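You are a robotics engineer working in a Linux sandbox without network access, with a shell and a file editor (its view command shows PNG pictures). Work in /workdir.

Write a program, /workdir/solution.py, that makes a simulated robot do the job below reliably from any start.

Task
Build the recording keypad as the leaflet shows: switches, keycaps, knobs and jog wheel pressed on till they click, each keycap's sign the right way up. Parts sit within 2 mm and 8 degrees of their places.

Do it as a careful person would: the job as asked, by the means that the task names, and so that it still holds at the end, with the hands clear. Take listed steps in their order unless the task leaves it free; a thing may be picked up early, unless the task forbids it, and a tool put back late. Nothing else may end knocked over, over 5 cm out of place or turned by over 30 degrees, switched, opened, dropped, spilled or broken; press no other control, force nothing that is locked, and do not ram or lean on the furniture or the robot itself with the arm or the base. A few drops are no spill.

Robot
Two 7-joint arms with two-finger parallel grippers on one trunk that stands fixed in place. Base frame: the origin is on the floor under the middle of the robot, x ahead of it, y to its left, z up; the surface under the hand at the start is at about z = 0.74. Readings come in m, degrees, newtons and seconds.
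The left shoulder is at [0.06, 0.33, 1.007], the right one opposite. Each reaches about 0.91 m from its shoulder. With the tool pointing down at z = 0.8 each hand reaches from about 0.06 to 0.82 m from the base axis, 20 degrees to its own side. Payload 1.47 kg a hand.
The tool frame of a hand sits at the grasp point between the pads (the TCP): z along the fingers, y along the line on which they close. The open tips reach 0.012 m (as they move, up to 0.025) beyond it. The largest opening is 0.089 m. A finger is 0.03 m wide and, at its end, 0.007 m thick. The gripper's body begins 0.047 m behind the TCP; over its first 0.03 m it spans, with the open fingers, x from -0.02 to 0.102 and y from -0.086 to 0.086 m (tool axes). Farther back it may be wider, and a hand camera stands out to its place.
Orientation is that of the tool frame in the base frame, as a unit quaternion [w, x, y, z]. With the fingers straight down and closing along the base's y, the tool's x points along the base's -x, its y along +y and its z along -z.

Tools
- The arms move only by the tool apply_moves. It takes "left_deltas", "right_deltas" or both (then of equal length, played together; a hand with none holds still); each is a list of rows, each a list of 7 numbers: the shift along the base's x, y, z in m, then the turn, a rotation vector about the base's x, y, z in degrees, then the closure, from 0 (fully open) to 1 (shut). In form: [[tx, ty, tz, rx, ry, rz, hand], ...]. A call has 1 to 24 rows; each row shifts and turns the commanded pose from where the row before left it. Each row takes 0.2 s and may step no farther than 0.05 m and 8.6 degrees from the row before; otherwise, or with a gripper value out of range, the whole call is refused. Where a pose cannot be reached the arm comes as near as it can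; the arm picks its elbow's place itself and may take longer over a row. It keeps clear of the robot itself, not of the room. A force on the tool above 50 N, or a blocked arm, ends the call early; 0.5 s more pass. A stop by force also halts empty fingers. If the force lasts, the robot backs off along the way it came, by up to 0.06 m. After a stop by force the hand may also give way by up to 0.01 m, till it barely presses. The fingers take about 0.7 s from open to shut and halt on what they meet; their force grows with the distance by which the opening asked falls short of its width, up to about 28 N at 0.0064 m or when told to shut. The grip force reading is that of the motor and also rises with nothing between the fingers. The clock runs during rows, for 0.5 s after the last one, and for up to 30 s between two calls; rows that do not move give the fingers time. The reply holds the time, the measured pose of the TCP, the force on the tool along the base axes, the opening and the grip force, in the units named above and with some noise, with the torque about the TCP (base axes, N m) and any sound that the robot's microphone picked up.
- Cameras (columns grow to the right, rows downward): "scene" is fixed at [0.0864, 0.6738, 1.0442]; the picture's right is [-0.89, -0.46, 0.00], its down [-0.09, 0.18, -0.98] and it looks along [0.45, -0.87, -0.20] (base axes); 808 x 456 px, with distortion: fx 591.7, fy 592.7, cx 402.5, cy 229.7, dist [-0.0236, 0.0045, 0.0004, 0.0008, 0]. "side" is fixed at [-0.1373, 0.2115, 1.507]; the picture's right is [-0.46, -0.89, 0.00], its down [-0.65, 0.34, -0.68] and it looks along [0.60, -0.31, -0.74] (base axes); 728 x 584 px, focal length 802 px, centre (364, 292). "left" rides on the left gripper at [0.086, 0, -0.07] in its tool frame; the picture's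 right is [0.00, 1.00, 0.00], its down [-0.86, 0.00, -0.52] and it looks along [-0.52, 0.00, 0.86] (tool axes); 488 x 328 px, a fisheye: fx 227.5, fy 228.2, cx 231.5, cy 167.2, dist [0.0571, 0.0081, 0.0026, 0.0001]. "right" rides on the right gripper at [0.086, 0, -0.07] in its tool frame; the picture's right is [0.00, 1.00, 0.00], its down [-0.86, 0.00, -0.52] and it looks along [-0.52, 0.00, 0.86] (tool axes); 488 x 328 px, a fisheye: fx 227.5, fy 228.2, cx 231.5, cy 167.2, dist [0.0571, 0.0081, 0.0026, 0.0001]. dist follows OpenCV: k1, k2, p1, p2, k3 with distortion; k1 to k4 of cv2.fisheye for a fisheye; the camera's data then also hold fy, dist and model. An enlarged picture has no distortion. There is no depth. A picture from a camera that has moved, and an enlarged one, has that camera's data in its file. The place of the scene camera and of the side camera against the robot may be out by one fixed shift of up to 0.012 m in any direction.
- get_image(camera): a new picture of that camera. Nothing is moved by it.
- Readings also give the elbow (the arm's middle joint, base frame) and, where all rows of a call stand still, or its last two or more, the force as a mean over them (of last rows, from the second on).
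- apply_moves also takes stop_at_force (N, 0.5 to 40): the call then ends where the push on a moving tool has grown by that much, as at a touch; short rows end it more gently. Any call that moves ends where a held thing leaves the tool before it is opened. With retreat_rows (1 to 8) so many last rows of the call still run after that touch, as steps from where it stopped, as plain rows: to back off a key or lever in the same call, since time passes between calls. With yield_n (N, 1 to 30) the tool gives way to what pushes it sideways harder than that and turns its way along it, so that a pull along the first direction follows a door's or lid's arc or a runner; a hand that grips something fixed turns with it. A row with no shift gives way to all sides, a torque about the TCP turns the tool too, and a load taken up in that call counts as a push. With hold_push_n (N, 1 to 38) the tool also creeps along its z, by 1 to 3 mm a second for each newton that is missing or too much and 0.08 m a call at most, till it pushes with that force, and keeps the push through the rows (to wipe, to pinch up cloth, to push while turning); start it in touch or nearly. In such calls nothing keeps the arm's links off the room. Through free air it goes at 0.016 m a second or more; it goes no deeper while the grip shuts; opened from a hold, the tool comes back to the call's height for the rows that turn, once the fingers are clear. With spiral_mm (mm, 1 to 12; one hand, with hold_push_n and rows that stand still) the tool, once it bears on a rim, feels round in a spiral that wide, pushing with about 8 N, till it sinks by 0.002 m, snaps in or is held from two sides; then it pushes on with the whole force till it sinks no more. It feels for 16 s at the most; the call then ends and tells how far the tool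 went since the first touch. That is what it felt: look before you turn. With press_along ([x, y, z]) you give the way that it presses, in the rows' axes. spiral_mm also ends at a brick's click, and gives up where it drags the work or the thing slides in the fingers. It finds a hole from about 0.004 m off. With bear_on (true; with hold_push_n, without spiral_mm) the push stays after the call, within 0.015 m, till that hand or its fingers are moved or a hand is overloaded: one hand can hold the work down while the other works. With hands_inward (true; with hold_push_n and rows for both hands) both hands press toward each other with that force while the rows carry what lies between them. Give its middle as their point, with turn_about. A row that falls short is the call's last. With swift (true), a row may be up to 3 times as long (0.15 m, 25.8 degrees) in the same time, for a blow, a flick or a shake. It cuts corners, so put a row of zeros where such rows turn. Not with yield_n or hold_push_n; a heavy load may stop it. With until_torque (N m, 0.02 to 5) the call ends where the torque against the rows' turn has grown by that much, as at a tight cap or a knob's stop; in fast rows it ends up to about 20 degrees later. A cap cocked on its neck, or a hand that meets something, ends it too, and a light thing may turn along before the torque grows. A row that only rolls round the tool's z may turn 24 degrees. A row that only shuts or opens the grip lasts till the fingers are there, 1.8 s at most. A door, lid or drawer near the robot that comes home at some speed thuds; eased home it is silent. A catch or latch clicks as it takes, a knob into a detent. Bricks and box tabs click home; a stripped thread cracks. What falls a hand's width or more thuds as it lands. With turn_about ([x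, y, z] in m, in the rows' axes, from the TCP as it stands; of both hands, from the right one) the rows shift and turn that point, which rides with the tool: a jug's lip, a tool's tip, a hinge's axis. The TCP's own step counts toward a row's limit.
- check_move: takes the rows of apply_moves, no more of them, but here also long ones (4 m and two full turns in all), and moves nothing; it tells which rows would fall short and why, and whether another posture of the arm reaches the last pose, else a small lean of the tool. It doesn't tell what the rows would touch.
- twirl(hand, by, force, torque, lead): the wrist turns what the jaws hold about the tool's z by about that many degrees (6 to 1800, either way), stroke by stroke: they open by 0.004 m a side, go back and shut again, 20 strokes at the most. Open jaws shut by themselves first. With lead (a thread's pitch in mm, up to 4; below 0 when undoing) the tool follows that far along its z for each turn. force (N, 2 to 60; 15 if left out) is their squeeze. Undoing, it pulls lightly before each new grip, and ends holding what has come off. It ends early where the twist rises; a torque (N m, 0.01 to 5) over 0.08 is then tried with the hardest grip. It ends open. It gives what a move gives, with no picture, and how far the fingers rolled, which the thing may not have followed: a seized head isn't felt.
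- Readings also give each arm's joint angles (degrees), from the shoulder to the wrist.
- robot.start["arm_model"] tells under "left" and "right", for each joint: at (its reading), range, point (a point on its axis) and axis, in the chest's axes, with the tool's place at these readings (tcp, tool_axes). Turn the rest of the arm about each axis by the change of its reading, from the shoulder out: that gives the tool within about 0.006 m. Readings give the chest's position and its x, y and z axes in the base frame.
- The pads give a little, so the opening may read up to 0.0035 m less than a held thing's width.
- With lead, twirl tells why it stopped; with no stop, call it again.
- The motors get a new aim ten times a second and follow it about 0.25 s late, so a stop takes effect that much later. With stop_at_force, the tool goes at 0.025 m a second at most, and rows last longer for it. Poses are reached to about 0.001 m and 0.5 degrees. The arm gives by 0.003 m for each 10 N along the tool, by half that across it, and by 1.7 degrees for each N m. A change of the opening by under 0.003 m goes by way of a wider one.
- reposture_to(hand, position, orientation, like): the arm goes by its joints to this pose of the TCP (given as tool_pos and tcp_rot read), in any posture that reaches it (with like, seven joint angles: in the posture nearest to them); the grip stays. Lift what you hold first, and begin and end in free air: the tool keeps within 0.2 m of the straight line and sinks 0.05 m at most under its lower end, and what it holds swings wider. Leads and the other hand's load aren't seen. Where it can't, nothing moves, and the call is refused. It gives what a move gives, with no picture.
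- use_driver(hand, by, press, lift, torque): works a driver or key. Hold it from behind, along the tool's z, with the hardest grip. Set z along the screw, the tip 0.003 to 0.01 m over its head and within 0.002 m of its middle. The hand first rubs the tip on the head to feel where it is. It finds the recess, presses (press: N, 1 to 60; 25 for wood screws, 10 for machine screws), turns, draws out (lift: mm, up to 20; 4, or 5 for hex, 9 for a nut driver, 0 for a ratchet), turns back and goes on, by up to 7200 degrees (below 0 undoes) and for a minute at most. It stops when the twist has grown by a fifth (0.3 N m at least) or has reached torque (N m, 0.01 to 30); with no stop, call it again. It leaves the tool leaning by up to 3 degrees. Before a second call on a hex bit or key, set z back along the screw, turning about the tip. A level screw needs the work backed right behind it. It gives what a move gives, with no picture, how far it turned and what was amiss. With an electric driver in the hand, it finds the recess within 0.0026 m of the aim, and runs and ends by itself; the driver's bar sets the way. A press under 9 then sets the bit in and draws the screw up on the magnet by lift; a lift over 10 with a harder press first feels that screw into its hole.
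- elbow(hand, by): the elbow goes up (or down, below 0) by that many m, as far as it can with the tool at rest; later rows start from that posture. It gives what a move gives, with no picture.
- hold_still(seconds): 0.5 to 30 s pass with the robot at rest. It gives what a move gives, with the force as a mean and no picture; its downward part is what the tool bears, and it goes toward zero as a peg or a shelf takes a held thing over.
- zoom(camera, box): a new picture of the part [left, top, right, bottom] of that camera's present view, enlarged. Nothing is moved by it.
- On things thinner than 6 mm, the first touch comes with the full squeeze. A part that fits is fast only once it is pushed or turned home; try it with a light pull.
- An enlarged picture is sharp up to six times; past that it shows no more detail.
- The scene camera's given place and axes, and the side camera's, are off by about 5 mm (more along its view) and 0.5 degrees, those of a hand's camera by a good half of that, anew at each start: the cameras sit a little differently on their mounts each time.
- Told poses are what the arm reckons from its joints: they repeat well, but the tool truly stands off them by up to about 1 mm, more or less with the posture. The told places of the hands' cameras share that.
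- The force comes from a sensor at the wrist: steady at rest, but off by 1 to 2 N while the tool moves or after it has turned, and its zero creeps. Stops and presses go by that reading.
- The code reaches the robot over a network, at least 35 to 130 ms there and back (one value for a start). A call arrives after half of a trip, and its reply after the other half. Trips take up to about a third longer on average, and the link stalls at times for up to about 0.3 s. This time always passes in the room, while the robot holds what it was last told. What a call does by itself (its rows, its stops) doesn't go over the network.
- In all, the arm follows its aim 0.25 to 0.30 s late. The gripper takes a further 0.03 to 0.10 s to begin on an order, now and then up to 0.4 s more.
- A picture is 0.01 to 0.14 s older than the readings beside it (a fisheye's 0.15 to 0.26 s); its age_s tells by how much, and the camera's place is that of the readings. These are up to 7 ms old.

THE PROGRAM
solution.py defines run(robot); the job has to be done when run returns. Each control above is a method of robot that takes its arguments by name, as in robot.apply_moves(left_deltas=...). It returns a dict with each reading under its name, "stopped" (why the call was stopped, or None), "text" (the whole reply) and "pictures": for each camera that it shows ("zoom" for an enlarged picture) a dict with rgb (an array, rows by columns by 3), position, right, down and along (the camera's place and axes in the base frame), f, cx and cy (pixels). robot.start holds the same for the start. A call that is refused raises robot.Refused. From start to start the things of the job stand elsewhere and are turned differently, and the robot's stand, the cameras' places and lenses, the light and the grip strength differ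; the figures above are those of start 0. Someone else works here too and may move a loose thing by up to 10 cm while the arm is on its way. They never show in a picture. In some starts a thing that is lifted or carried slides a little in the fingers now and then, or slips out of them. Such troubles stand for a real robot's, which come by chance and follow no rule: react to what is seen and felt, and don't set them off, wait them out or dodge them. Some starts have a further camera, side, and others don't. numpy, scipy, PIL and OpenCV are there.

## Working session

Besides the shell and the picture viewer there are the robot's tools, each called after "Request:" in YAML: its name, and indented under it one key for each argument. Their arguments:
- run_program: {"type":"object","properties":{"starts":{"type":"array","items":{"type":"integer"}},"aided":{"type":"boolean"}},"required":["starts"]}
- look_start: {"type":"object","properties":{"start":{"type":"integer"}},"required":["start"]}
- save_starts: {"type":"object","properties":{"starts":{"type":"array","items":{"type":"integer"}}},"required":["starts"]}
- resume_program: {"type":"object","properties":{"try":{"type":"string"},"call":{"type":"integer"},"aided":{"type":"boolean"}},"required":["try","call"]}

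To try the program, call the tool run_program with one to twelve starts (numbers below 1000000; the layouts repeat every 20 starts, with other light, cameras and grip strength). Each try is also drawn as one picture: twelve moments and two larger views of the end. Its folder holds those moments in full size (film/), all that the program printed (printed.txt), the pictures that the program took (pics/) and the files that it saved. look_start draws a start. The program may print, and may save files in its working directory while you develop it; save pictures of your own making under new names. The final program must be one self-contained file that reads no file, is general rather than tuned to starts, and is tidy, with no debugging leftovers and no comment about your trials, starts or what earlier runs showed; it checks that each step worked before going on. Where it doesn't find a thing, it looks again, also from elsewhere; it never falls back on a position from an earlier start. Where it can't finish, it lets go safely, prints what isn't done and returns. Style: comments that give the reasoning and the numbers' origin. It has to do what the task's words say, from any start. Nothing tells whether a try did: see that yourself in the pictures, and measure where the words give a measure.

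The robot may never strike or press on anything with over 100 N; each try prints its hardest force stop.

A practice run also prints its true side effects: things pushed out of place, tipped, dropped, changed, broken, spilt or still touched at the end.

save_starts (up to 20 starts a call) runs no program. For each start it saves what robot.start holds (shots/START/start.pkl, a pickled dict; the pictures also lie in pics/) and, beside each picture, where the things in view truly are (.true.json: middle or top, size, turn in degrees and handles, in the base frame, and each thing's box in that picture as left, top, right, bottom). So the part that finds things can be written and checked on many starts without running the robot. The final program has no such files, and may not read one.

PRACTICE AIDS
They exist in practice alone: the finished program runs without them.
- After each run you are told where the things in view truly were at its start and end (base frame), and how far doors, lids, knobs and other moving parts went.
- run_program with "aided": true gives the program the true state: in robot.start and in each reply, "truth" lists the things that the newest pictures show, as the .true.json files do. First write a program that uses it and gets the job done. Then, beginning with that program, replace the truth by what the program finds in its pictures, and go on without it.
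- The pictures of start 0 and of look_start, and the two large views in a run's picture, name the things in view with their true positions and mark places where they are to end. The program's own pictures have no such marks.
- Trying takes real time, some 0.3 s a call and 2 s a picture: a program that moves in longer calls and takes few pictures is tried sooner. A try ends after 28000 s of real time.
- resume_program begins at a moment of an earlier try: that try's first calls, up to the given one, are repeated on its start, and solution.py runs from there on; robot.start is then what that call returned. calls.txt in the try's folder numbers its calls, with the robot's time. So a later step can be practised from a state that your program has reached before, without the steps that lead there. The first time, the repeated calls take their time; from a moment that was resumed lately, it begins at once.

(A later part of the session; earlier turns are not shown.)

```bash
cd /workdir; cat dev/p5_job.py; cat dev/runner.py dev/rec.py dev/dbg.py
```

```text
from p3_arm import *  # DEV
from p4_table import *  # DEV
def note(*a): pass  # DEV

# ---------------------------------------------------------------------------
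# Choosing how to move a part
# ---------------------------------------------------------------------------

TRAVEL = TABLE + 57         # the lowest point of hand and load clears the finished keypad (41 mm) here
LEAN_LOW, LEAN_HIGH = -34, 62       # beyond these the camera or the wrist would touch the table
EASY = 6                    # a plan that costs more is weighed against moving the part first


def spins(period, step):
    return [level_pose(0, 0, 0, yaw) for yaw in range(0, 360, period or step)]


def lean_of(tool):
    return np.degrees(np.arctan2(tool[2, 0], -tool[2, 2]))


def lowest(frame, points):
    return apply(frame, points)[:, 2].min()


class Plan:
    """One arm takes a part at the tool pose pick, as held, and brings it to the frame goal."""

    def __init__(self, cost, arm, pick, held, goal, seating):
        self.cost, self.arm, self.pick, self.held, self.goal, self.seating = cost, arm, pick, held, goal, seating


class Planner:
    """Weighs the ways to bring one part to its slot, or a step nearer to it."""

    def __init__(self, table, arms, part, slot):
        self.table, self.arms, self.kind, self.slot = table, arms, part.kind, slot
        self.gap = self.kind.width + 10
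        self.hand = hand_points(self.gap)
        self.heights = ndimage.maximum_filter(table.heights(without=part), 3)
        self.beside_case = table.heights(without=part, case=False)
        self.spots = self.free_spots(part)
        self.costs = {}

    def free_spots(self, part):
        """The middles of the widest patches of bare table, within easy reach of both arms."""
        free = self.table.bare & (self.heights < TABLE + 1)
        room = ndimage.distance_transform_edt(free) * CELL
        x, y = MAP_POINTS[..., 0], MAP_POINTS[..., 1]
        reach = np.hypot(x - 60, abs(y) + 330)
        wide = [peaks(room * (x > 300) * (reach < limit) * (x < 600), 25, 0.5 * self.kind.width + 22)[:5]
                for limit in (680, 800)]
        here = [part.middle] * bool(lowest(part.frame, self.kind.body.corners) < TABLE + 2)
        return here + list(wide[0]) + list(wide[1])

    def strain(self, arm, tool, heights):
        """What speaks against this pose: the edge of the reach, the last joint's stops, things in the way."""
        key = arm.side, tool.round(1).tobytes(), id(heights)
        if key not in self.costs:
            reach, twist = np.linalg.norm((tool[:3, 3] - arm.shoulder)[:2]), abs(arm.twist(tool))
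            # With the tool down the arm works from 235 to 720 mm from its shoulder, and the last
            # joint to 175 degrees. A leaning tool passes a singularity unless it leans sideways.
            excess = [(reach - 680) / 12, (270 - reach) / 12, (twist - 130) / 8]
            if abs(lean_of(tool)) > 15:
                excess += [(reach - 620) / 20, (380 - reach) / 20, (twist - 100) / 5, (55 - twist) / 8]
            points = apply(tool, self.hand)
            hits = np.sum(heights[cells(points)] > np.maximum(points[:, 2], TABLE + 1))
            failed = sum(near(tool[:3, 3], [other[:3, 3]], 25) and abs(wrap(tool_yaw(tool) - tool_yaw(other))) < 40
                         for other in arm.shunned)
            self.costs[key] = np.sum(np.clip(excess, 0, None) ** 2) + 3 * hits + 30 * failed
        return self.costs[key]

    def cheapest(self, frame, holds, goals, seating=False, then=None):
        """The best Plan over the arms, holds and goals; then(goal) is the cost still to come."""
        best = Plan(np.inf, None, None, None, None, seating)
        to_come = [then(goal) if then else 0 for goal in goals]
        for arm, held in itertools.product(self.arms, holds):
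            tool = inverse(held)
            pick = frame @ tool
            start = self.strain(arm, pick, self.heights) + arm.effort(pick)
            for goal, later in zip(goals, to_come):
                put = goal @ tool
                # Keys stand 25 mm apart in their rows, so the fingers only fit between the rows.
                if start + later > best.cost or seating and self.kind.period and abs(put[:3, 1] @ self.table.case[:3, 1]) < 0.9:
                    continue
                cost = (start + later + self.strain(arm, put, self.beside_case if seating else self.heights)
                        + abs(arm.twist(put) - arm.twist(pick)) / 200 + np.linalg.norm((put - pick)[:2, 3]) / 1000)
                if cost < best.cost:
                    best = Plan(cost, arm, pick, held, goal, seating)
        return best

    def closing_frames(self, frame):
        """Turns of the part about its axis that leave y level, for the fingers to close along."""
        if 20 < tilt_of(frame) < 160:
            return [np.eye(4)]
        return spins(0, 90 if self.kind.period else 30)[:2 if self.kind.period else 6]

    def top_holds(self, frame):
        """The ways to hold the part from straight above, as its frame in the tool frame."""
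        kind, middle = self.kind, apply(frame, self.kind.middle)
        floor = lowest(frame, kind.body.corners)
        tips = floor + kind.hold if tilt_of(frame) < 20 else max(floor + 2, middle[2] - 5)
        if tilt_of(frame) < 20 and kind.sign:
            # The pads are 30 mm wide: they stay 3 mm farther from a keycap that is already on.
            middle = middle - frame[:3, 0] * sum(
                3 * np.sign(other.frame[0, 3] - self.slot.frame[0, 3]) for other in self.table.slots
                if other.filled and other.kind.sign and near(other.frame[:3, 3], [self.slot.frame[:3, 3]], 30))
        position = (*middle[:2], tips + finger_length(kind.width))
        return [inverse(tool_pose(position, heading((frame @ spin)[:3, 1]) + side)) @ frame
                for spin in self.closing_frames(frame) for side in (-90, 90)]

    def leaning_hold(self, frame, goal, yaw, lean):
        """The deepest hold at this lean that keeps the pads' corners off the floor, here and at goal."""
        kind = self.kind
        in_tool = tool_pose((0, 0, 0), yaw, lean)[:3, :3].T @ frame[:3, :3]
        corners = grid([-15, 15], [0], [finger_length(kind.width)])
        fall = 0 if kind is SWITCH else 2           # only a switch topples if it is let fall a little
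        for depth, aside in grid(np.arange(-4, 12, 0.5), sorted(np.arange(-10, 10.1, 0.5), key=abs)):
            held = pose((aside, 0, corners[0, 2] + depth), in_tool) @ pose(-kind.middle)
            if all(lowest(there @ inverse(held), corners) > lowest(there, kind.body.corners) + margin
                   for there, margin in ((frame, 0.7), (goal, 0.7 - fall))):
                break
        return held

    def righting(self, frame):
        """Turn a fallen part toward upright: take it with the hand leaning one way, put it down the other."""
        tilt = tilt_of(frame)
        next_tilt = min(rest for rest in self.kind.tilts if rest > tilt - 102 and rest != 41)
        swing = min(tilt - next_tilt, LEAN_HIGH - LEAN_LOW)
        low = max(LEAN_LOW, -swing / 2)
        plans = []
        for spin in self.closing_frames(frame):
            for turned in {False, tilt > 160}:
                start = frame @ spin @ level_pose(0, 0, 0, 180 * turned)
                yaw = heading(start[:3, 1]) - 90
                sample = self.kind.resting((0, 0), TABLE, yaw, tilt - swing)
                holds = [self.leaning_hold(start, sample, yaw, low),
                         self.leaning_hold(start, sample, yaw + 180, low + swing)]
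                goals = [self.kind.resting(spot, TABLE, goal_yaw, tilt - swing)
                         for spot in self.spots for goal_yaw in range(0, 360, 20)]
                plans.append(self.cheapest(start, holds, goals))
        return min(plans, key=lambda plan: plan.cost)

    def direct(self, frame):
        if tilt_of(frame) > 20:
            return self.righting(frame)
        goals = [self.table.case @ self.slot.frame @ spin for spin in spins(self.kind.period, 30)]
        return self.cheapest(frame, self.top_holds(frame), goals, seating=True)

    def best(self, frame):
        """Straight on if that is easy; else it may be better to put the part elsewhere first."""
        plan = self.direct(frame)
        if plan.cost < EASY:
            return plan
        round_part = not self.kind.period and tilt_of(frame) < 20
        middle = apply(frame, self.kind.middle)
        level = pose((0, 0, TABLE - lowest(frame, self.kind.body.corners))) @ pose((*-middle[:2], 0)) @ frame
        goals = [level_pose(*spot[:2], 0, yaw) @ level for spot in self.spots
                 for yaw in range(0, 360, 90 if round_part else 45)]
        shift = self.cheapest(frame, self.top_holds(frame), goals, then=lambda goal: 3 + self.direct(goal).cost)
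        return min(plan, shift, key=lambda plan: plan.cost)


# ---------------------------------------------------------------------------
# The job
# ---------------------------------------------------------------------------

class Job:
    def __init__(self, robot):
        self.robot, self.table = robot, Table()
        self.arms = [Arm(robot, 'right'), Arm(robot, 'left')]
        self.surveys = 0

    # -- Getting about ------------------------------------------------------

    def travel(self, arm, target, load=np.zeros((0, 3))):
        """Go to target by the lowest, straightest way that clears the clutter. load: points in the tool frame."""
        for other in self.arms:
            if other is not arm:
                self.park(other)
        arm.parked = False
        points = np.r_[hand_points(arm.gap), load]
        heights = TABLE + ndimage.maximum_filter(self.table.clutter, 17)      # rows are up to 45 mm long
        ways = []
        for extra, via_x in itertools.product((0, 40, 100, 200), (None, 420, 330)):
            ends = [raised(end, max(0, TRAVEL + extra - lowest(end, points))) for end in (arm.tool, target)]
            via = [] if via_x is None else [pose((via_x, *(ends[0] + ends[1])[1:3, 3] / 2), ends[0][:3, :3])]
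            way = [ends[0], *via, ends[1], target]
            way = [b for a, b in zip([arm.tool] + way, way) if not np.allclose(a, b, atol=0.02) or b is target]
            poses = np.array(arm.route(way, 45))
            swept = np.einsum('nij,kj->nki', poses[:, :3, :3], points) + poses[:, None, :3, 3]
            cramped = np.sum(np.linalg.norm(poses[:, :2, 3] - arm.shoulder[:2], axis=1) < 240)
            hits = np.sum(heights[cells(swept)] > np.maximum(swept[..., 2], TABLE + 45))
            ways.append((hits + 20 * cramped + 2 * len(poses) + extra / 10, way))
        arm.go(*min(ways, key=lambda way: way[0])[1], step=30 if len(load) else 45)

    def park(self, arm):
        """High beside the table, out of the other arm's way, with the elbow up again."""
        if not arm.parked:
            arm.move(raised(arm.tool, max(0, 1050 - arm.position[2])))
            arm.reposture(tool_pose((300, arm.sign * 520, 1070), -arm.sign * 70))
            arm.parked = True

    # -- Looking ------------------------------------------------------------

    def survey_views(self):
        """Pictures of the whole table. Each survey stands a little elsewhere, to see past other things."""
        x, aside = ((500, 0), (440, 60), (560, -50))[self.surveys % 3]
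        self.surveys += 1
        views = []
        for arm in self.arms:
            for other in self.arms:
                self.park(other)
            arm.parked = False
            own = []
            for y in (466, 276, 86):
                # The camera looks outward; the two boxes cover all that the fingers leave free.
                arm.move(tool_pose((x, arm.sign * (y + aside), 1050), -arm.sign * 90))
                own += [arm.zoom(box) for box in ((85, 10, 240, 175), (223, 10, 378, 175))]
            arm.wood = wood_colour(own)
            views += own
        return views

    def survey(self):
        for _ in range(3):
            views = self.survey_views()
            if self.table.find_case(views):
                self.table.find_parts(views)
                if not all(arm.calibrated for arm in self.arms):
                    for arm in self.arms[::-1]:
                        self.calibrate(arm)
                    self.table.find_case(views)
                    self.table.find_parts(views)
                note('survey', self.table.case[:3, 3], heading(self.table.case[:3, 0]), [(p.kind.name, round(float(p.score), 2), p.middle.round(), round(tilt_of(p.frame))) for p in self.table.parts])  # DEV
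                return
        raise Trouble('the case was not found')

    def calibrate(self, arm):
        """Find how the camera really sits on the hand, from the case seen at four turns of the wrist."""
        centre = apply(self.table.case, [-35, -10, 0])
        outward = (centre - arm.shoulder) * [1, 1, 0]
        over = centre - unit(outward) * (np.linalg.norm(outward) - np.clip(np.linalg.norm(outward), 300, 660))
        shape, sights = self.table.case_shape(), []
        for twist, height in ((-135, 100), (-45, 150), (45, 100), (135, 130)):
            self.travel(arm, tool_pose(over + height * UP, heading(outward) + arm.sign * twist))
            view = arm.look(centre, 70)
            score, frame = self.table.fit_case(view, self.table.case, 20)
            note('calib', round(score, 2), frame[:3, 3])  # DEV
            if score > CASE_SURE:
                points, *edges = view.match(shape.at(frame), 2)
                sights.append((view, apply(inverse(frame), points), *edges))

        def misses(guess):
            mount = arm.told_mount @ pose(guess[:3], turn(guess[3:6]))
            case = level_pose(guess[6], guess[7], 0) @ self.table.case @ level_pose(0, 0, 0, guess[8])
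            # Priors: the mount is good to 5 mm and 0.4 degrees, each told pose to 0.25 mm and 0.05.
            slips = guess[9:].reshape(-1, 6)
            result = [guess[:3] / 5, guess[3:6] / 0.4, (slips / np.repeat([0.25, 0.05], 3)).ravel()]
            for (view, points, found, across, weight), slip in zip(sights, slips):
                pixels = view.project(apply(case, points), view.tool @ pose(slip[:3], turn(slip[3:])) @ mount)
                result.append(((pixels - found) * across).sum(1) * weight)
            return np.concatenate(result)

        best = least_squares(misses, np.zeros(9 + 6 * len(sights)), loss='soft_l1').x
        note('mount', arm.side, best[:9], abs(best[9:]).max())  # DEV
        if len(sights) < 3 or abs(best[9:]).max() > 1.5:
            raise Trouble('the views of the case do not agree')
        arm.mount, arm.calibrated = arm.told_mount @ pose(best[:3], turn(best[3:6])), True

    def inspect(self, arm, part, yaw):
        """Look at a loose part from close above, and put its frame right."""
        kind = part.kind
        arm.set_gap(kind.width + 10)
        self.travel(arm, tool_pose((*part.middle[:2], TRAVEL + 33), yaw))
        view = arm.look(part.middle, 0.6 * kind.width + 20)
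        score, frame = locate(view, kind, part.middle, kind.tilts, self.table.floors(part.middle), 14,
                              fingers(arm.gap).at(view.tool))
        note('inspect', kind.name, round(float(score), 2), None if frame is None else (apply(frame, kind.middle), round(heading(frame[:3, 0]), 1), round(tilt_of(frame))))  # DEV
        if score < SURE:
            self.table.parts.remove(part)
            self.table.mistaken += [(kind, part.middle)] * (part.score < SURE)
            raise Trouble(f'the {kind.name} is not where it was seen')
        part.frame, part.score = frame, score

    def check_hold(self, arm, kind, held):
        """The part's frame in the hand. The pads fix all but a slide and a turn in their own plane."""
        view = arm.look(apply(arm.tool @ held, kind.middle), 0.6 * kind.width + 9)
        cover = fingers(arm.gap).at(view.tool)
        shape = (kind.shape if tilt_of(view.tool @ held) < 45 else kind.body).at(pose(-kind.middle))
        middle = held @ pose(kind.middle)
        fits = []
        for slide, pitch in itertools.product((0, 3, 6), (0, -12, 12, -25, 25)):
            frame = view.tool @ pose(middle[:3, 3] + slide * UP, turn(0, pitch, 0) @ middle[:3, :3])
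            spread = np.array([1.5, 0.2, 0.7 if fits == [] else 2, 0.3, 1.5 if fits == [] else 6, 0.4])
            frame = view.fit(shape, frame, spread, 2.0, cover, view.tool[:3, :3]) @ pose(-kind.middle)
            fits.append((merit(view, kind, frame, cover), frame))
            if fits[0][0] > 0.62:
                break
        score, frame = max(fits, key=lambda fit: fit[0])
        change = inverse(view.tool) @ frame @ pose(kind.middle)
        note('hold', kind.name, round(float(score), 2), round(float(fits[0][0]), 2), change[:3, 3] - middle[:3, 3], rotation_vector(change[:3, :3] @ middle[:3, :3].T), 'gap', arm.gap)  # DEV
        if score < LIKELY:
            raise Trouble(f'the {kind.name} is not in the fingers as expected')
        return inverse(view.tool) @ frame

    def sight_case(self, arm, slot, load=Shape()):
        """The case's frame as this arm sees it from where it is, looking wider if it has been moved."""
        view = arm.look(apply(self.table.case, slot.frame[:3, 3]), 65)
        cover = (fingers(arm.gap) + load).at(view.tool)
        score, frame = self.table.fit_case(view, self.table.case, 0, cover)
        if score < CASE_SURE:
            score, frame = self.table.fit_case(view, self.table.case, 10, cover)
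        note('case', round(score, 2), frame[:3, 3], round(heading(frame[:3, 0]), 2))  # DEV
        if score < CASE_SURE:
            raise Trouble('the case is not where it was')
        self.table.case = level_pose(*frame[:2, 3], PLATE, heading(frame[:3, 0]))
        return raised(self.table.case, frame[2, 3] - PLATE), view, cover

    # -- Handling -----------------------------------------------------------

    def pick_up(self, plan, part):
        """Grip the part, and return its frame in the tool frame."""
        arm, kind = plan.arm, part.kind
        self.travel(arm, raised(plan.pick, max(22, TRAVEL - lowest(plan.pick, hand_points(arm.gap)))))
        arm.go(raised(plan.pick, 22))
        if not arm.move(plan.pick, step=5, stop_at_force=4):
            arm.shunned.append(plan.pick)
            raise Trouble('the hand touched something on its way down')
        arm.grip(0)
        note('grip', arm.gap, arm.position - plan.pick[:3, 3], arm.joints)  # DEV
        self.table.parts.remove(part)
        # A switch reads 15.6 mm where the pads have its flange.
        if not kind.width - 1 < arm.gap < kind.width + 2:
            raise Trouble(f'the fingers did not close on the {kind.name}')
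        held = plan.held.copy()
        held[[0, 2], 3] = (inverse(arm.tool) @ plan.pick @ plan.held)[[0, 2], 3]
        arm.load = kind, held
        return held

    def let_go(self, arm):
        """Open a little, and rise clear."""
        arm.load = None
        arm.grip(min(arm.gap + 8, FULL_GAP))
        arm.go(raised(arm.tool, max(0, TRAVEL - lowest(arm.tool, hand_points(arm.gap)))))

    def set_down(self, arm, kind, held, goal):
        """Put the held part on the table at goal."""
        load = apply(held, kind.body.corners)
        self.travel(arm, raised(goal @ inverse(held), TRAVEL - TABLE), load)
        held = self.check_hold(arm, kind, held)
        put = goal @ inverse(held)
        middle = apply(held, kind.middle)
        lean = np.clip(lean_of(put), LEAN_LOW - 2, LEAN_HIGH + 2)
        put = tool_pose(apply(put, middle), tool_yaw(put), lean) @ pose(-middle)
        points = np.r_[apply(held, kind.body.corners), hand_points(arm.gap)]
        put = raised(put, TABLE - lowest(put, points))
        arm.go(raised(put, 6))
        arm.move(raised(put, -1.5), step=1.0, stop_at_force=1.5)
        note('down', arm.position - put[:3, 3], round(lean), arm.force, arm.stopped)  # DEV
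        self.table.parts.append(Part(kind, put @ held, 1.0))
        self.let_go(arm)

    def seat(self, arm, slot, held, goal):
        """Press the held part into its slot till it clicks."""
        kind = slot.kind
        on_case = inverse(self.table.case) @ goal
        # It begins to engage this far above its seat: the hole's rim, the stem's or the shaft's top.
        engages = 8.3 if kind is SWITCH else 3.0 if kind.sign else 11.9
        for attempt in range(4):
            hover = raised(self.table.case @ on_case, TRAVEL - PLATE - kind.seat) @ inverse(held)
            self.travel(arm, hover, apply(held, kind.body.corners))
            held = self.check_hold(arm, kind, held)
            arm.load = kind, held
            case, _, _ = self.sight_case(arm, slot, kind.body.at(held))
            put = case @ on_case @ inverse(held)
            if lowest(put, hand_points(arm.gap)) < case[2, 3] + 0.5 or abs(held[0, 3]) > 5.5 or abs(lean_of(put)) > 12:
                raise Trouble(f'the {kind.name} has slid too far in the fingers')
            arm.steer(raised(put, engages + 3))
            note('over', arm.position - put[:3, 3])  # DEV
            if attempt < 2:
                arm.move(raised(put, -2.5), step=2.5, stop_at_force=9)
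            else:
                arm.play([np.zeros(6)], hold_push_n=12, spiral_mm=3)
            clicked = arm.clicked
            note('press', clicked, arm.position - put[:3, 3], arm.force, arm.stopped)  # DEV
            if not clicked and arm.position[2] < put[2, 3] + 2:
                arm.move(raised(arm.tool, -5), step=1.0, stop_at_force=12)
                clicked = arm.clicked
                note('press more', clicked, arm.position - put[:3, 3], arm.force, arm.stopped)  # DEV
            if clicked:
                slot.filled = True
                self.let_go(arm)
                return
            arm.go(raised(arm.tool, engages + 6), step=5)
        raise Trouble(f'the {kind.name} does not go in')

    def is_home(self, view, case, slot, cover):
        """Whether the view shows the slot's part within 1 mm and 4 degrees of its seat."""
        seat = case @ slot.frame
        cover = sum((other.kind.body.at(case @ other.frame) for other in self.table.slots
                     if other.filled and other is not slot and other.under is not slot), cover + CASE_BODY.at(case))
        frame = view.fit(slot.kind.shape, seat, np.array([1, 1, 0.3, 0, 0, 3 if slot.kind.period else 0]), 1.0, cover)
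        score, off = merit(view, slot.kind, frame, cover), inverse(seat) @ frame
        note('home', slot.kind.name, round(float(score), 2), off[:3, 3], round(heading(off[:3, 0]), 1))  # DEV
        return score > LIKELY and np.linalg.norm(off[:3, 3]) < 1 and abs(heading(off[:3, 0])) < 4

    def advance(self, part, slot):
        """Bring the part into its slot, or one move nearer to it."""
        plan = Planner(self.table, self.arms, part, slot).best(part.frame)
        for _ in range(2):
            arm = plan.arm
            self.inspect(arm, part, tool_yaw(plan.pick))
            plan = Planner(self.table, self.arms, part, slot).best(part.frame)
            if plan.arm is arm:
                break
        note('plan', plan.arm.side, round(plan.cost, 1), plan.seating, plan.pick[:3, 3], round(plan.arm.twist(plan.pick)), round(lean_of(plan.pick)), plan.goal[:3, 3], round(plan.arm.twist(plan.goal @ inverse(plan.held))), apply(plan.held, part.kind.middle))  # DEV
        held = self.pick_up(plan, part)
        if plan.seating:
            self.seat(plan.arm, slot, held, plan.goal)
            case, view, cover = self.sight_case(plan.arm, slot)
            self.is_home(view, case, slot, cover)
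        else:
            self.set_down(plan.arm, part.kind, held, plan.goal)

    def recover(self):
        """Leave the hands empty and clear, setting down what they hold."""
        for arm in self.arms:
            if arm.load and arm.gap > arm.load[0].width - 2:
                kind, held = arm.load
                part = Part(kind, arm.tool @ held, 1.0)
                planner = Planner(self.table, [arm], part, None)
                goals = [kind.resting(spot, TABLE, yaw, 0) for spot in planner.spots for yaw in range(0, 360, 30)]
                self.set_down(arm, kind, held, planner.cheapest(part.frame, [held], goals).goal)
            elif not arm.parked:
                self.let_go(arm)

    def fill(self, slot):
        surveys = 0
        for _ in range(12):
            parts = [part for part in self.table.parts if part.kind is slot.kind]
            try:
                if parts:
                    self.advance(min(parts, key=lambda part: tilt_of(part.frame) > 20), slot)
                elif surveys < 4:
                    surveys += 1
                    self.survey()
                else:
                    return
            except Trouble as trouble:
                note('TROUBLE', trouble)  # DEV
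                self.recover()
            if slot.filled:
                return

    def build(self):
        for step in self.table.steps:
            for slot in step:
                if slot.under is None or slot.under.filled:
                    self.fill(slot)
        for arm in self.arms:
            self.park(arm)


def run(robot):
    job = Job(robot)
    job.build()
    print('not done:', [slot.kind.name for slot in job.table.slots if not slot.filled])
import sys,time,traceback,shutil,os
sys.path.insert(0,'/workdir/dev')
import numpy as np
import p5_job as J
from rec import *
np.set_printoptions(suppress=True,precision=2,linewidth=300)
def run(robot,body=None):
    robot=Rec(robot); f=open('notes.txt','w')
    def note(*a):
        t=[c['reply']['time_s'] for c in robot.log[-6:] if 'time_s' in c['reply']]
        f.write(f"{len(robot.log)} t{t[-1] if t else 0:.0f} "+' '.join(str(x) for x in a).replace('np.float64','').replace('array','')[:1500]+'\n'); f.flush()
    J.note=note
    try: (body or J.run)(robot)
    except Exception: traceback.print_exc()
    finally: robot.save(); print('real',round(time.time()-robot.t0))
import pickle,time,numpy as np
class Rec:
    """wraps the robot: logs every call"""
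    def __init__(s,robot):
        s._r=robot; s.start=robot.start; s.Refused=robot.Refused; s.log=[]; s.t0=time.time(); s.tag=None
    def __getattr__(s,name):
        f=getattr(s._r,name)
        def g(**k):
            r=f(**k); s.log.append(dict(name=name,args=k,reply=r,tag=s.tag)); s.last=r; return r
        return g
    def save(s,fn='log.pkl'):
        pickle.dump(dict(start=s.start,log=s.log),open(fn,'wb'))
def extra(text):
    return [l for l in text.split('\n') if l and not l.startswith(('left_','right_','chest','time_s','left joints','right joints'))]
import sys,pickle,numpy as np,cv2
sys.path.insert(0,'/workdir/dev')
from mont import mont
import p1_geometry as G
CAM_AXES = np.array([[0, 1, 0], [-0.8559, 0, -0.5171], [-0.5171, 0, 0.8559]]).T
class FakeArm:
    def __init__(s): s.mount=G.pose([86,0,-70],G.Rotation.from_matrix(CAM_AXES).as_matrix()); s.nominal=s.mount.copy()
def view_of(l,arm,cls=None):
    p=l['pic']; A=G.Rotation.from_matrix(np.array([p['right'],p['down'],p['along']]).T).as_matrix()
    pos=l['pos'] if 'pos' in l else np.array(l['p'])*1e3
    v=(cls or G.View)(p,G.pose(pos,A@arm.nominal[:3,:3].T),arm); v.gap=l.get('gap'); v.tag=l.get('tag'); return v
def draw(v,shapes,scale=1,cover=None,crop=None,gain=1.0,cols=((0,255,255),(255,255,0),(255,0,255),(0,255,0))):
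    im=np.clip(v.rgb[...,::-1]*float(gain),0,255).astype(np.uint8); o=np.zeros(2)
    if crop is not None:
        c=v.project(np.array(crop[0],float)); r=crop[1]*v.pixels_per_mm(np.array(crop[0],float)); n=crop[2]
        scale=n/(2*r); o=c-r
        im=cv2.warpAffine(im,np.array([[scale,0,-o[0]*scale],[0,scale,-o[1]*scale]]),(n,n),flags=cv2.INTER_CUBIC)
    else: im=cv2.warpAffine(im,np.array([[scale,0,0],[0,scale,0.]]),(int(488*scale),)*2,flags=cv2.INTER_CUBIC)
    im=np.ascontiguousarray(im)
    for s,c in zip(shapes,list(cols)*20):
        P,D=s.visible_edges(v.eye,cover)
        for u in (v.project(P)-o)*scale:
            if abs(u).max()<3000: cv2.circle(im,(int(u[0]*16),int(u[1]*16)),12,c,-1,cv2.LINE_AA,4)
    return im
HE={(20,'left'):([.65,-3.44,1.28],[.06,.03,-.57]),(20,'right'):([-3.83,.57,2.48],[.08,-.07,-.22]),(2,'left'):([-5.97,-1.63,8.14],[.11,.3,-.03]),(2,'right'):([-1.26,-1.62,3.76],[-.05,.15,.05]),(8,'left'):([-1.23,-2.94,-.13],[-.28,-.11,.04]),(8,'right'):([3.63,1.94,-4.89],[.23,.01,.12])}
def arm_for(st,side):
    arm=FakeArm(); t,r=HE[st,side]; arm.mount=G.pose(arm.nominal[:3,3]+t,arm.nominal[:3,:3]@G.turn(r)); return arm
np.set_printoptions(suppress=True,precision=2,linewidth=200)
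import p3_arm as A3
class Stub:
    def __init__(s,start): s.start=start
def load(run,cls=None,mod=None):
    """views of a recorded run: list of View with .tag .gap .k (call index)"""
    d=pickle.load(open(f'/workdir/runs/{run}/log.pkl','rb')); M=mod or A3
    arms={s:M.Arm(Stub(d['start']),s) for s in ('left','right')}; V=[]
    for k,c in enumerate(d['log']):
        if c['name']=='zoom':
            a=arms[c['args']['camera']]; p=c['reply']['pictures']['zoom']
            v=(cls or M.View)(p,G.pose(a.position,a.axes_of(p)@a.told_mount[:3,:3].T),a); v.tag=c['tag']; v.gap=a.gap; v.k=k; V.append(v)
        elif 'left_tool_pos' in c['reply']:
            for a in arms.values(): a.read(c['reply'])
    return d,arms,V
```

Request:
run_program:
  starts: [2]

```text
start 2: the program ran to its end; ended at 448 s after 299 calls; force stops 0; side effects: pad switch is still touched; picture: runs/010_start2/film.png
truly, at the start (base frame, m): keypad case middle [0.441, 0.071, 0.757], turned -3.0 degrees; key switch middle [0.404, 0.319, 0.749], turned -69.0 degrees; key switch middle [0.477, 0.359, 0.749], turned -149.0 degrees; key switch middle [0.487, 0.245, 0.754], turned -90.0 degrees; key switch middle [0.595, 0.227, 0.749], turned -102.0 degrees; key switch middle [0.572, 0.311, 0.749], turned -144.0 degrees; key switch middle [0.701, 0.232, 0.749], turned 65.0 degrees; key switch middle [0.537, 0.245, 0.754], turned -90.0 degrees; key switch middle [0.537, 0.215, 0.754], turned -90.0 degrees; blue keycap middle [0.625, -0.054, 0.745], turned -118.0 degrees; black keycap middle [0.503, -0.251, 0.745], turned 162.0 degrees; green keycap middle [0.616, -0.12, 0.745], turned -7.0 degrees; red keycap middle [0.5, -0.142, 0.745], turned 18.0 degrees;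 orange keycap middle [0.556, -0.147, 0.745], turned 60.0 degrees; purple keycap middle [0.585, -0.071, 0.745], turned -67.0 degrees; yellow keycap middle [0.63, 0.09, 0.745], turned 122.0 degrees
truly, at the end (base frame, m): keypad case middle [0.441, 0.071, 0.757], turned -3.0 degrees; key switch middle [0.404, 0.319, 0.749], turned -69.0 degrees; key switch middle [0.477, 0.359, 0.749], turned -149.0 degrees; key switch middle [0.369, 0.074, 0.763], turned -93.0 degrees; key switch middle [0.595, 0.227, 0.749], turned -102.0 degrees; key switch middle [0.407, -0.089, 0.811], turned -60.0 degrees; key switch middle [0.419, 0.071, 0.763], turned 176.0 degrees; key switch middle [0.394, 0.073, 0.763], turned 176.0 degrees; key switch middle [0.444, 0.07, 0.763], turned -93.0 degrees; blue keycap middle [0.625, -0.054, 0.745], turned -118.0 degrees; black keycap middle [0.503, -0.251, 0.745], turned 162.0 degrees; green keycap middle [0.616, -0.12, 0.745], turned -7.0 degrees; red keycap middle [0.5, -0.142, 0.745], turned 18.0 degrees; orange keycap middle [0.556, -0.147, 0.745], turned 60.0 degrees; purple keycap middle [0.585, -0.071, 0.745], turned -67.0 degrees; yellow keycap middle [0.63, 0.09, 0.745], turned 122.0 degrees
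Traceback (most recent call last):
  File "/workdir/dev/p5_job.py", line 443, in fill
    self.advance(min(parts, key=lambda part: tilt_of(part.frame) > 20), slot)
    ~~~~~~~~~~~~^^^^^^^^^^^^^^^^^^^^^^^^^^^^^^^^^^^^^^^^^^^^^^^^^^^^^^^^^^^^^
  File "/workdir/dev/p5_job.py", line 419, in advance
    self.seat(plan.arm, slot, held, plan.goal)
    ~~~~~~~~~^^^^^^^^^^^^^^^^^^^^^^^^^^^^^^^^^
  File "/workdir/dev/p5_job.py", line 377, in seat
    raise Trouble(f'the {kind.name} has slid too far in the fingers')
p3_arm.Trouble: the switch has slid too far in the fingers

During handling of the above exception, another exception occurred:

Traceback (most recent call last):
  File "/workdir/dev/runner.py", line 13, in run
    try: (body or J.run)(robot)
         ~~~~~~~~~~~~~~~^^^^^^^
  File "/workdir/dev/p5_job.py", line 466, in run
    job.build()
    ~~~~~~~~~^^
  File "/workdir/dev/p5_job.py", line 459, in build
    self.fill(slot)
    ~~~~~~~~~^^^^^^
  File "/workdir/dev/p5_job.py", line 451, in fill
    self.recover()
    ~~~~~~~~~~~~^^
  File "/workdir/dev/p5_job.py", line 433, in recover
    self.set_down(arm, kind, held, planner.cheapest(part.frame, [held], goals).goal)
    ~~~~~~~~~~~~~^^^^^^^^^^^^^^^^^^^^^^^^^^^^^^^^^^^^^^^^^^^^^^^^^^^^^^^^^^^^^^^^^^^
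  File "/workdir/dev/p5_job.py", line 350, in set_down
    held = self.check_hold(arm, kind, held)
  File "/workdir/dev/p5_job.py", line 303, in check_hold
    raise Trouble(f'the {kind.name} is not in the fingers as expected')
p3_arm.Trouble: the switch is not in the fingers as expected
real 508
```

```bash
cd /workdir; cat runs/010_start2/notes.txt; ls runs/010_start2; head -c 1500 runs/010_start2/calls.txt
```

```text
26 t46 calib 0.82 [435.47  69.99 770.24]
28 t50 calib 0.81 [442.11  64.55 770.57]
30 t54 calib 0.81 [447.37  71.51 770.37]
32 t57 calib 0.92 [440.9   76.92 770.35]
32 t57 mount left [-0.63  1.22 10.32  0.09  0.16  0.11 -0.66  5.52 -0.03] 0.19980141429387913
36 t68 calib 0.81 [441.48  71.55 765.65]
38 t71 calib 0.86 [441.53  71.11 765.2 ]
40 t75 calib 0.82 [441.78  70.64 765.25]
42 t78 calib 0.81 [440.8   70.82 765.24]
42 t78 mount right [-0.92 -1.79  2.91 -0.06  0.13  0.03 -0.76  5.82  0.31] 0.3168528069808369
42 t78 survey [441.56  71.02 762.  ] -3.1805465275929756 [('green keycap', 0.82, ([ 616., -118.,  746.]), 0), ('purple keycap', 0.8, ([586., -70., 746.]), 0), ('red keycap', 0.8, ([ 500., -140.,  745.]), 0), ('black keycap', 0.76, ([ 503., -250.,  745.]), 0), ('blue keycap', 0.75, ([626., -52., 745.]), 0), ('orange keycap', 0.72, ([ 556., -147.,  745.]), 0), ('teal knob', 0.71, ([688., 105., 749.]), 0), ('white keycap', 0.71, ([607.,  22., 745.]), 0), ('gold knob', 0.69, ([587., 172., 749.]), 0), ('yellow keycap', 0.63, ([630.,  90., 745.]), 0), ('jog wheel', 0.63, ([ 633., -196.,  748.]), 0), ('pink knob', 0.61, ([658., 294., 749.]), 0), ('switch', 0.57, ([487., 246., 755.]), 0), ('switch', 0.57, ([537., 246., 755.]), 0), ('switch', 0.52, ([701., 232., 749.]), 0), ('switch', 0.51, ([538., 216., 750.]), 0), ('switch', 0.49, ([572., 311., 749.]),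 0), ('switch', 0.49, ([596., 227., 749.]), 0), ('switch', 0.47, ([477., 359., 749.]), 0), ('switch', 0.47, ([404., 320., 749.]), 0)]
46 t101 inspect switch 0.75 (([486.75, 245.32, 754.57]), (-0.1), 0)
46 t101 plan left 0.3 True [486.75 245.32 780.93] 11 0 [369.61  74.01 753.7 ] 36 [ 0.    0.   26.36]
50 t106 grip 14.0 [-0.25 -0.02  0.17] [-32.5  17.6  42.6 135.4 -22.4  33.5  28. ]
52 t109 hold switch 0.64 0.64 [-0.15  0.01 -0.07] [-0.   -0.17  0.02] gap 14.0
53 t109 case 0.83 [441.12  70.52 762.11] -3.1
55 t111 over [-0.29 -0.03 10.63]
56 t113 press True [ 0.01 -0.13  0.13] [-0.2  0.2  0.7] stopped in row 6 (left hand): the force on the tool changed by as much as was asked; the commanded pose now lies on the row's line, as far along as the tool got
59 t115 case 0.77 [441.51  71.06 762.37] -2.98
59 t115 home switch 0.64 [-0.03 -0.03  0.04] -0.3
61 t119 inspect switch 0.75 (([536.82, 245.52, 754.53]), (-0.2), 0)
61 t119 plan left 0.6 True [536.82 245.52 780.89] 100 0 [394.52  72.51 753.7 ] 35 [ 0.    0.   26.36]
65 t124 grip 14.0 [-0.52  0.18 -0.59] [-22.4  23.7  32.5 124.7 -21.1  36.8 114.9]
67 t127 hold switch 0.6 0.6 [-0.3   0.03 -0.11] [ 0.03 -0.23 -0.05] gap 14.0
68 t127 case 0.8 [441.2   70.41 762.16] -3.49
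70 t129 over [-0.   -0.09 11.28]
71 t132 press True [-0.   -0.19  0.18] [-0.4 -0.1  1. ] stopped in row 6 (left hand): the force on the tool changed by as much as was asked; the commanded pose now lies on the row's line, as far along as the tool got
74 t134 case 0.73 [441.28  70.97 762.31] -3.1
74 t134 home switch 0.67 [-0.03 -0.06  0.04] -0.4
76 t138 inspect switch 0.77 (([699.84, 231.06, 749.45]), (65.0), 0)
76 t138 plan left 40.0 True [699.84 231.06 775.81] -106 0 [419.25  71.16 753.7 ] 33 [ 0.    0.   26.36]
80 t142 grip 14.0 [-0.14 -0.06 -0.31] [-24.3  61.2  51.8  76.8 -49.4  65.3 -82.1]
82 t147 hold switch 0.66 0.66 [-0.38  0.02 -0.01] [ 0.02 -0.25 -0.03] gap 14.0
83 t147 case 0.74 [441.13  71.02 761.92] -3.15
87 t150 over [-0.28 -0.34 10.65]
88 t152 press True [-0.18  0.06  0.45] [ 0.5 -0.9 -2.6] stopped in row 6 (left hand): the force on the tool changed by as much as was asked; the commanded pose now lies on the row's line, as far along as the tool got
91 t154 case 0.67 [441.63  71.46 762.29] -3.23
91 t154 home switch 0.63 [-0.02 -0.04  0.03] -0.5
93 t156 inspect switch 0.69 (([535.91, 215.14, 754.52]), (-0.4), 0)
93 t156 plan left 0.3 True [535.91 215.14 780.88] 13 0 [444.57  70.29 753.7 ] 31 [ 0.    0.   26.36]
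97 t161 grip 14.0 [-0.11 -0.14  0.12] [-26.7  27.3  41.  122.8 -28.6  39.5  33.5]
99 t164 hold switch 0.66 0.66 [ 0.41  0.01 -0.1 ] [-0.02 -0.2   0.04] gap 14.0
100 t164 case 0.64 [440.82  71.09 762.27] -3.28
104 t169 over [-0.54  0.05 10.96]
105 t171 press True [ 0.06 -0.25 -0.04] [ 1.  -0.7 -2.7] stopped in row 6 (left hand): the force on the tool changed by as much as was asked; the commanded pose now lies on the row's line, as far along as the tool got
108 t173 case 0.61 [441.29  70.99 762.81] -3.32
108 t173 home switch 0.61 [0.   0.   0.02] 0.4
110 t176 inspect switch 0.8 (([571.68, 310.27, 749.52]), (35.7), 0)
110 t176 plan left 9.4 True [571.68 310.27 775.88] 38 0 [366.75  29.23 753.7 ] 41 [ 0.    0.   26.36]
113 t180 TROUBLE the hand touched something on its way down
117 t185 inspect switch 0.8 (([572.2 , 310.23, 749.54]), (35.8), 0)
117 t185 plan left 9.8 True [572.2  310.23 775.9 ] 128 0 [366.75  29.23 753.7 ] 41 [ 0.    0.   26.36]
120 t189 TROUBLE the hand touched something on its way down
125 t198 inspect switch 0.77 (([571.87, 310.47, 749.57]), (36.0), 0)
125 t198 plan left 9.8 True [571.87 310.47 775.93] -52 0 [366.75  29.23 753.7 ] 41 [ 0.    0.   26.36]
128 t202 TROUBLE the hand touched something on its way down
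132 t207 inspect switch 0.79 (([571.96, 309.96, 749.56]), (36.0), 0)
132 t207 plan left 12.4 True [571.96 309.96 775.92] -142 0 [366.75  29.23 753.7 ] 41 [ 0.    0.   26.36]
135 t211 TROUBLE the hand touched something on its way down
140 t220 inspect switch 0.8 (([571.66, 310.39, 749.56]), (35.9), 0)
140 t220 plan left 39.4 True [571.66 310.39 775.92] 38 0 [366.75  29.23 753.7 ] 41 [ 0.    0.   26.36]
143 t224 TROUBLE the hand touched something on its way down
147 t230 inspect switch 0.81 (([571.89, 310.18, 749.55]), (35.8), 0)
147 t230 plan left 39.8 True [571.89 310.18 775.9 ] 128 0 [366.75  29.23 753.7 ] 41 [ 0.    0.   26.36]
150 t234 TROUBLE the hand touched something on its way down
155 t242 inspect switch 0.76 (([571.8 , 310.21, 749.55]), (35.8), 0)
155 t242 plan left 39.8 True [571.8  310.21 775.91] -52 0 [366.75  29.23 753.7 ] 41 [ 0.    0.   26.36]
158 t247 TROUBLE the hand touched something on its way down
162 t252 inspect switch 0.8 (([571.89, 310.15, 749.57]), (35.9), 0)
162 t252 plan left 42.5 True [571.89 310.15 775.93] -142 0 [366.75  29.23 753.7 ] 41 [ 0.    0.   26.36]
165 t256 TROUBLE the hand touched something on its way down
170 t265 inspect switch 0.8 (([571.95, 310.39, 749.53]), (35.9), 0)
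170 t265 plan left 69.4 True [571.95 310.39 775.89] 38 0 [366.75  29.23 753.7 ] 41 [ 0.    0.   26.36]
173 t269 TROUBLE the hand touched something on its way down
177 t275 inspect switch 0.79 (([571.92, 310.2 , 749.54]), (35.8), 0)
177 t275 plan left 69.8 True [571.92 310.2  775.9 ] 128 0 [366.75  29.23 753.7 ] 41 [ 0.    0.   26.36]
180 t279 TROUBLE the hand touched something on its way down
184 t286 inspect switch 0.77 (([571.77, 310.22, 749.53]), (36.0), 0)
184 t286 plan left 69.8 True [571.77 310.22 775.89] -52 0 [366.75  29.23 753.7 ] 41 [ 0.    0.   26.36]
187 t290 TROUBLE the hand touched something on its way down
191 t296 inspect switch 0.77 (([571.82, 310.28, 749.56]), (36.0), 0)
191 t296 plan left 72.4 True [571.82 310.28 775.92] -142 0 [366.75  29.23 753.7 ] 41 [ 0.    0.   26.36]
194 t300 TROUBLE the hand touched something on its way down
198 t305 inspect switch 0.78 (([571.72, 310.5 , 749.56]), (35.9), 0)
198 t305 plan left 99.8 True [571.72 310.5  775.92] 38 0 [391.71  27.79 753.7 ] 39 [ 0.    0.   26.36]
201 t311 TROUBLE the hand touched something on its way down
205 t317 inspect switch 0.8 (([571.81, 310.23, 749.52]), (35.8), 0)
205 t317 plan left 99.8 True [571.81 310.23 775.88] 128 0 [391.71  27.79 753.7 ] 39 [ 0.    0.   26.36]
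208 t321 TROUBLE the hand touched something on its way down
213 t330 inspect switch 0.79 (([571.93, 310.45, 749.56]), (36.0), 0)
213 t330 plan left 99.8 True [571.93 310.45 775.92] -52 0 [391.71  27.79 753.7 ] 39 [ 0.    0.   26.36]
216 t334 TROUBLE the hand touched something on its way down
220 t339 inspect switch 0.79 (([571.63, 310.14, 749.56]), (35.7), 0)
220 t339 plan left 102.5 True [571.63 310.14 775.92] -142 0 [391.71  27.79 753.7 ] 39 [ 0.    0.   26.36]
223 t343 TROUBLE the hand touched something on its way down
227 t351 inspect switch 0.79 (([572.  , 310.34, 749.58]), (35.7), 0)
227 t351 plan left 129.3 True [572.   310.34 775.94] 38 0 [391.71  27.79 753.7 ] 39 [ 0.    0.   26.36]
230 t355 TROUBLE the hand touched something on its way down
234 t360 inspect switch 0.79 (([571.68, 310.13, 749.51]), (35.9), 0)
234 t360 plan left 129.8 True [571.68 310.13 775.87] 128 0 [391.71  27.79 753.7 ] 39 [ 0.    0.   26.36]
237 t364 TROUBLE the hand touched something on its way down
241 t372 inspect switch 0.78 (([571.65, 310.45, 749.56]), (36.0), 0)
241 t372 plan left 129.8 True [571.65 310.45 775.92] -52 0 [391.71  27.79 753.7 ] 39 [ 0.    0.   26.36]
244 t376 TROUBLE the hand touched something on its way down
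248 t381 inspect switch 0.79 (([571.76, 310.33, 749.56]), (36.0), 0)
248 t381 plan left 132.4 True [571.76 310.33 775.92] -142 0 [391.71  27.79 753.7 ] 39 [ 0.    0.   26.36]
251 t385 TROUBLE the hand touched something on its way down
256 t396 TROUBLE the arm fell short
259 t399 TROUBLE the arm fell short
262 t402 TROUBLE the arm fell short
268 t412 inspect switch 0.8 (([572.29, 310.84, 749.54]), (36.1), 0)
268 t412 plan left 159.3 True [572.29 310.84 775.9 ] 38 0 [391.71  27.79 753.7 ] 39 [ 0.    0.   26.36]
271 t416 TROUBLE the hand touched something on its way down
275 t422 inspect switch 0.78 (([571.76, 310.4 , 749.56]), (35.9), 0)
275 t422 plan left 159.8 True [571.76 310.4  775.92] -52 0 [416.66  26.34 753.7 ] 37 [ 0.    0.   26.36]
279 t426 grip 14.0 [1.34 0.4  2.08] [-39.3  33.3  43.6 116.7 -33.5  43.  -29.2]
281 t430 hold switch 0.45 0.38 [0.27 0.04 5.68] [ 0.01 11.14  0.03] gap 14.0
282 t430 case 0.64 [440.98  70.85 762.16] -3.34
283 t432 over [-0.04  0.25 10.91]
284 t434 press False [ 0.96 -0.15  2.41] [ 0.2 -0.5  1.4] stopped in row 6 (left hand): the force on the tool changed by as much as was asked; the commanded pose now lies on the row's line, as far along as the tool got
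287 t436 hold switch 0.45 0.45 [-0.23  0.05 -0.11] [ 0.01 -0.01  0.01] gap 14.0
288 t436 case 0.62 [441.24  71.23 762.29] -3.33
291 t439 over [-0.11 -0.08 12.03]
292 t441 press False [ 0.19 -0.78  0.23] [-1.8  1.2  6.6] None
293 t443 press more False [-0.01 -0.68 -0.77] [-0.8 -0.2  1.7] stopped in row 5 (left hand): the force on the tool changed by as much as was asked; the commanded pose now lies on the row's line, as far along as the tool got
296 t446 hold switch 0.66 0.51 [-0.47  0.1  -0.94] [ 0.03  3.99 -0.04] gap 14.0
297 t446 case 0.62 [441.4   71.16 762.17] -3.32
297 t446 TROUBLE the switch has slid too far in the fingers
299 t448 hold switch 0.27 0.27 [-0.07  0.01  0.03] [ 0.02 -0.29 -0.02] gap 14.0
calls.txt
film
film.png
log.pkl
notes.txt
pics
printed.txt
solution.py
1 0.9 s apply_moves
2 4.1 s reposture_to
3 5.2 s apply_moves
4 7.5 s reposture_to
5 9.1 s apply_moves
6 9.2 s zoom
7 9.3 s zoom
8 10.9 s apply_moves
9 11.0 s zoom
10 11.2 s zoom
11 12.8 s apply_moves
12 12.9 s zoom
13 13.0 s zoom
14 13.9 s apply_moves
15 15.8 s reposture_to
16 18.3 s apply_moves
17 18.4 s zoom
18 18.5 s zoom
19 20.2 s apply_moves
20 20.3 s zoom
21 20.4 s zoom
22 22.9 s apply_moves
23 22.9 s zoom
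24 23.1 s zoom
25 45.8 s apply_moves
26 45.9 s zoom
27 50.0 s apply_moves
28 50.1 s zoom
29 53.5 s apply_moves
30 53.5 s zoom
31 56.8 s apply_moves
32 56.9 s zoom
33 58.6 s apply_moves
34 64.0 s reposture_to
35 67.9 s apply_moves
36 68.0 s zoom
37 71.3 s apply_moves
38 71.4 s zoom
39 74.7 s apply_moves
40 74.8 s zoom
41 78.1 s apply_moves
42 78.1 s zoom
43 92.8 s apply_moves
44 98.4 s reposture_to
45 101.4 s apply_moves
46 101.5 s zoom
47 102.8 s apply_moves
48 103.6 s apply_moves
49 105.3 s apply_moves
50 106.3 s apply_moves
51 109.0 s apply_moves
52 109.1 s zoom
53 109.2 s zoom
54 110.2 s apply_moves
55 111.0 s apply_moves
56 113.1 s apply_moves
57 114.2 s apply_moves
58 115.0 s apply_moves
59 115.1 s zoom
60 118.6 s apply_moves
61 118.8 s zoom
62 119.9 s apply_moves
63 120.8 s apply_moves
64 122.4 s apply_moves
65 123.5 s apply_moves
66 127.1 s apply_moves
67 127.2 s zoom
68 127.5 s zoom
69 128.4 s apply_moves
70 129.4 s apply_moves
71 131.6 s apply_moves
72 132.6 s apply_moves
73 133.5 s apply_moves
74 133.6 s zoom
75 137.7 s apply_moves
76 137.8 s zoom
77 139.0 s
```

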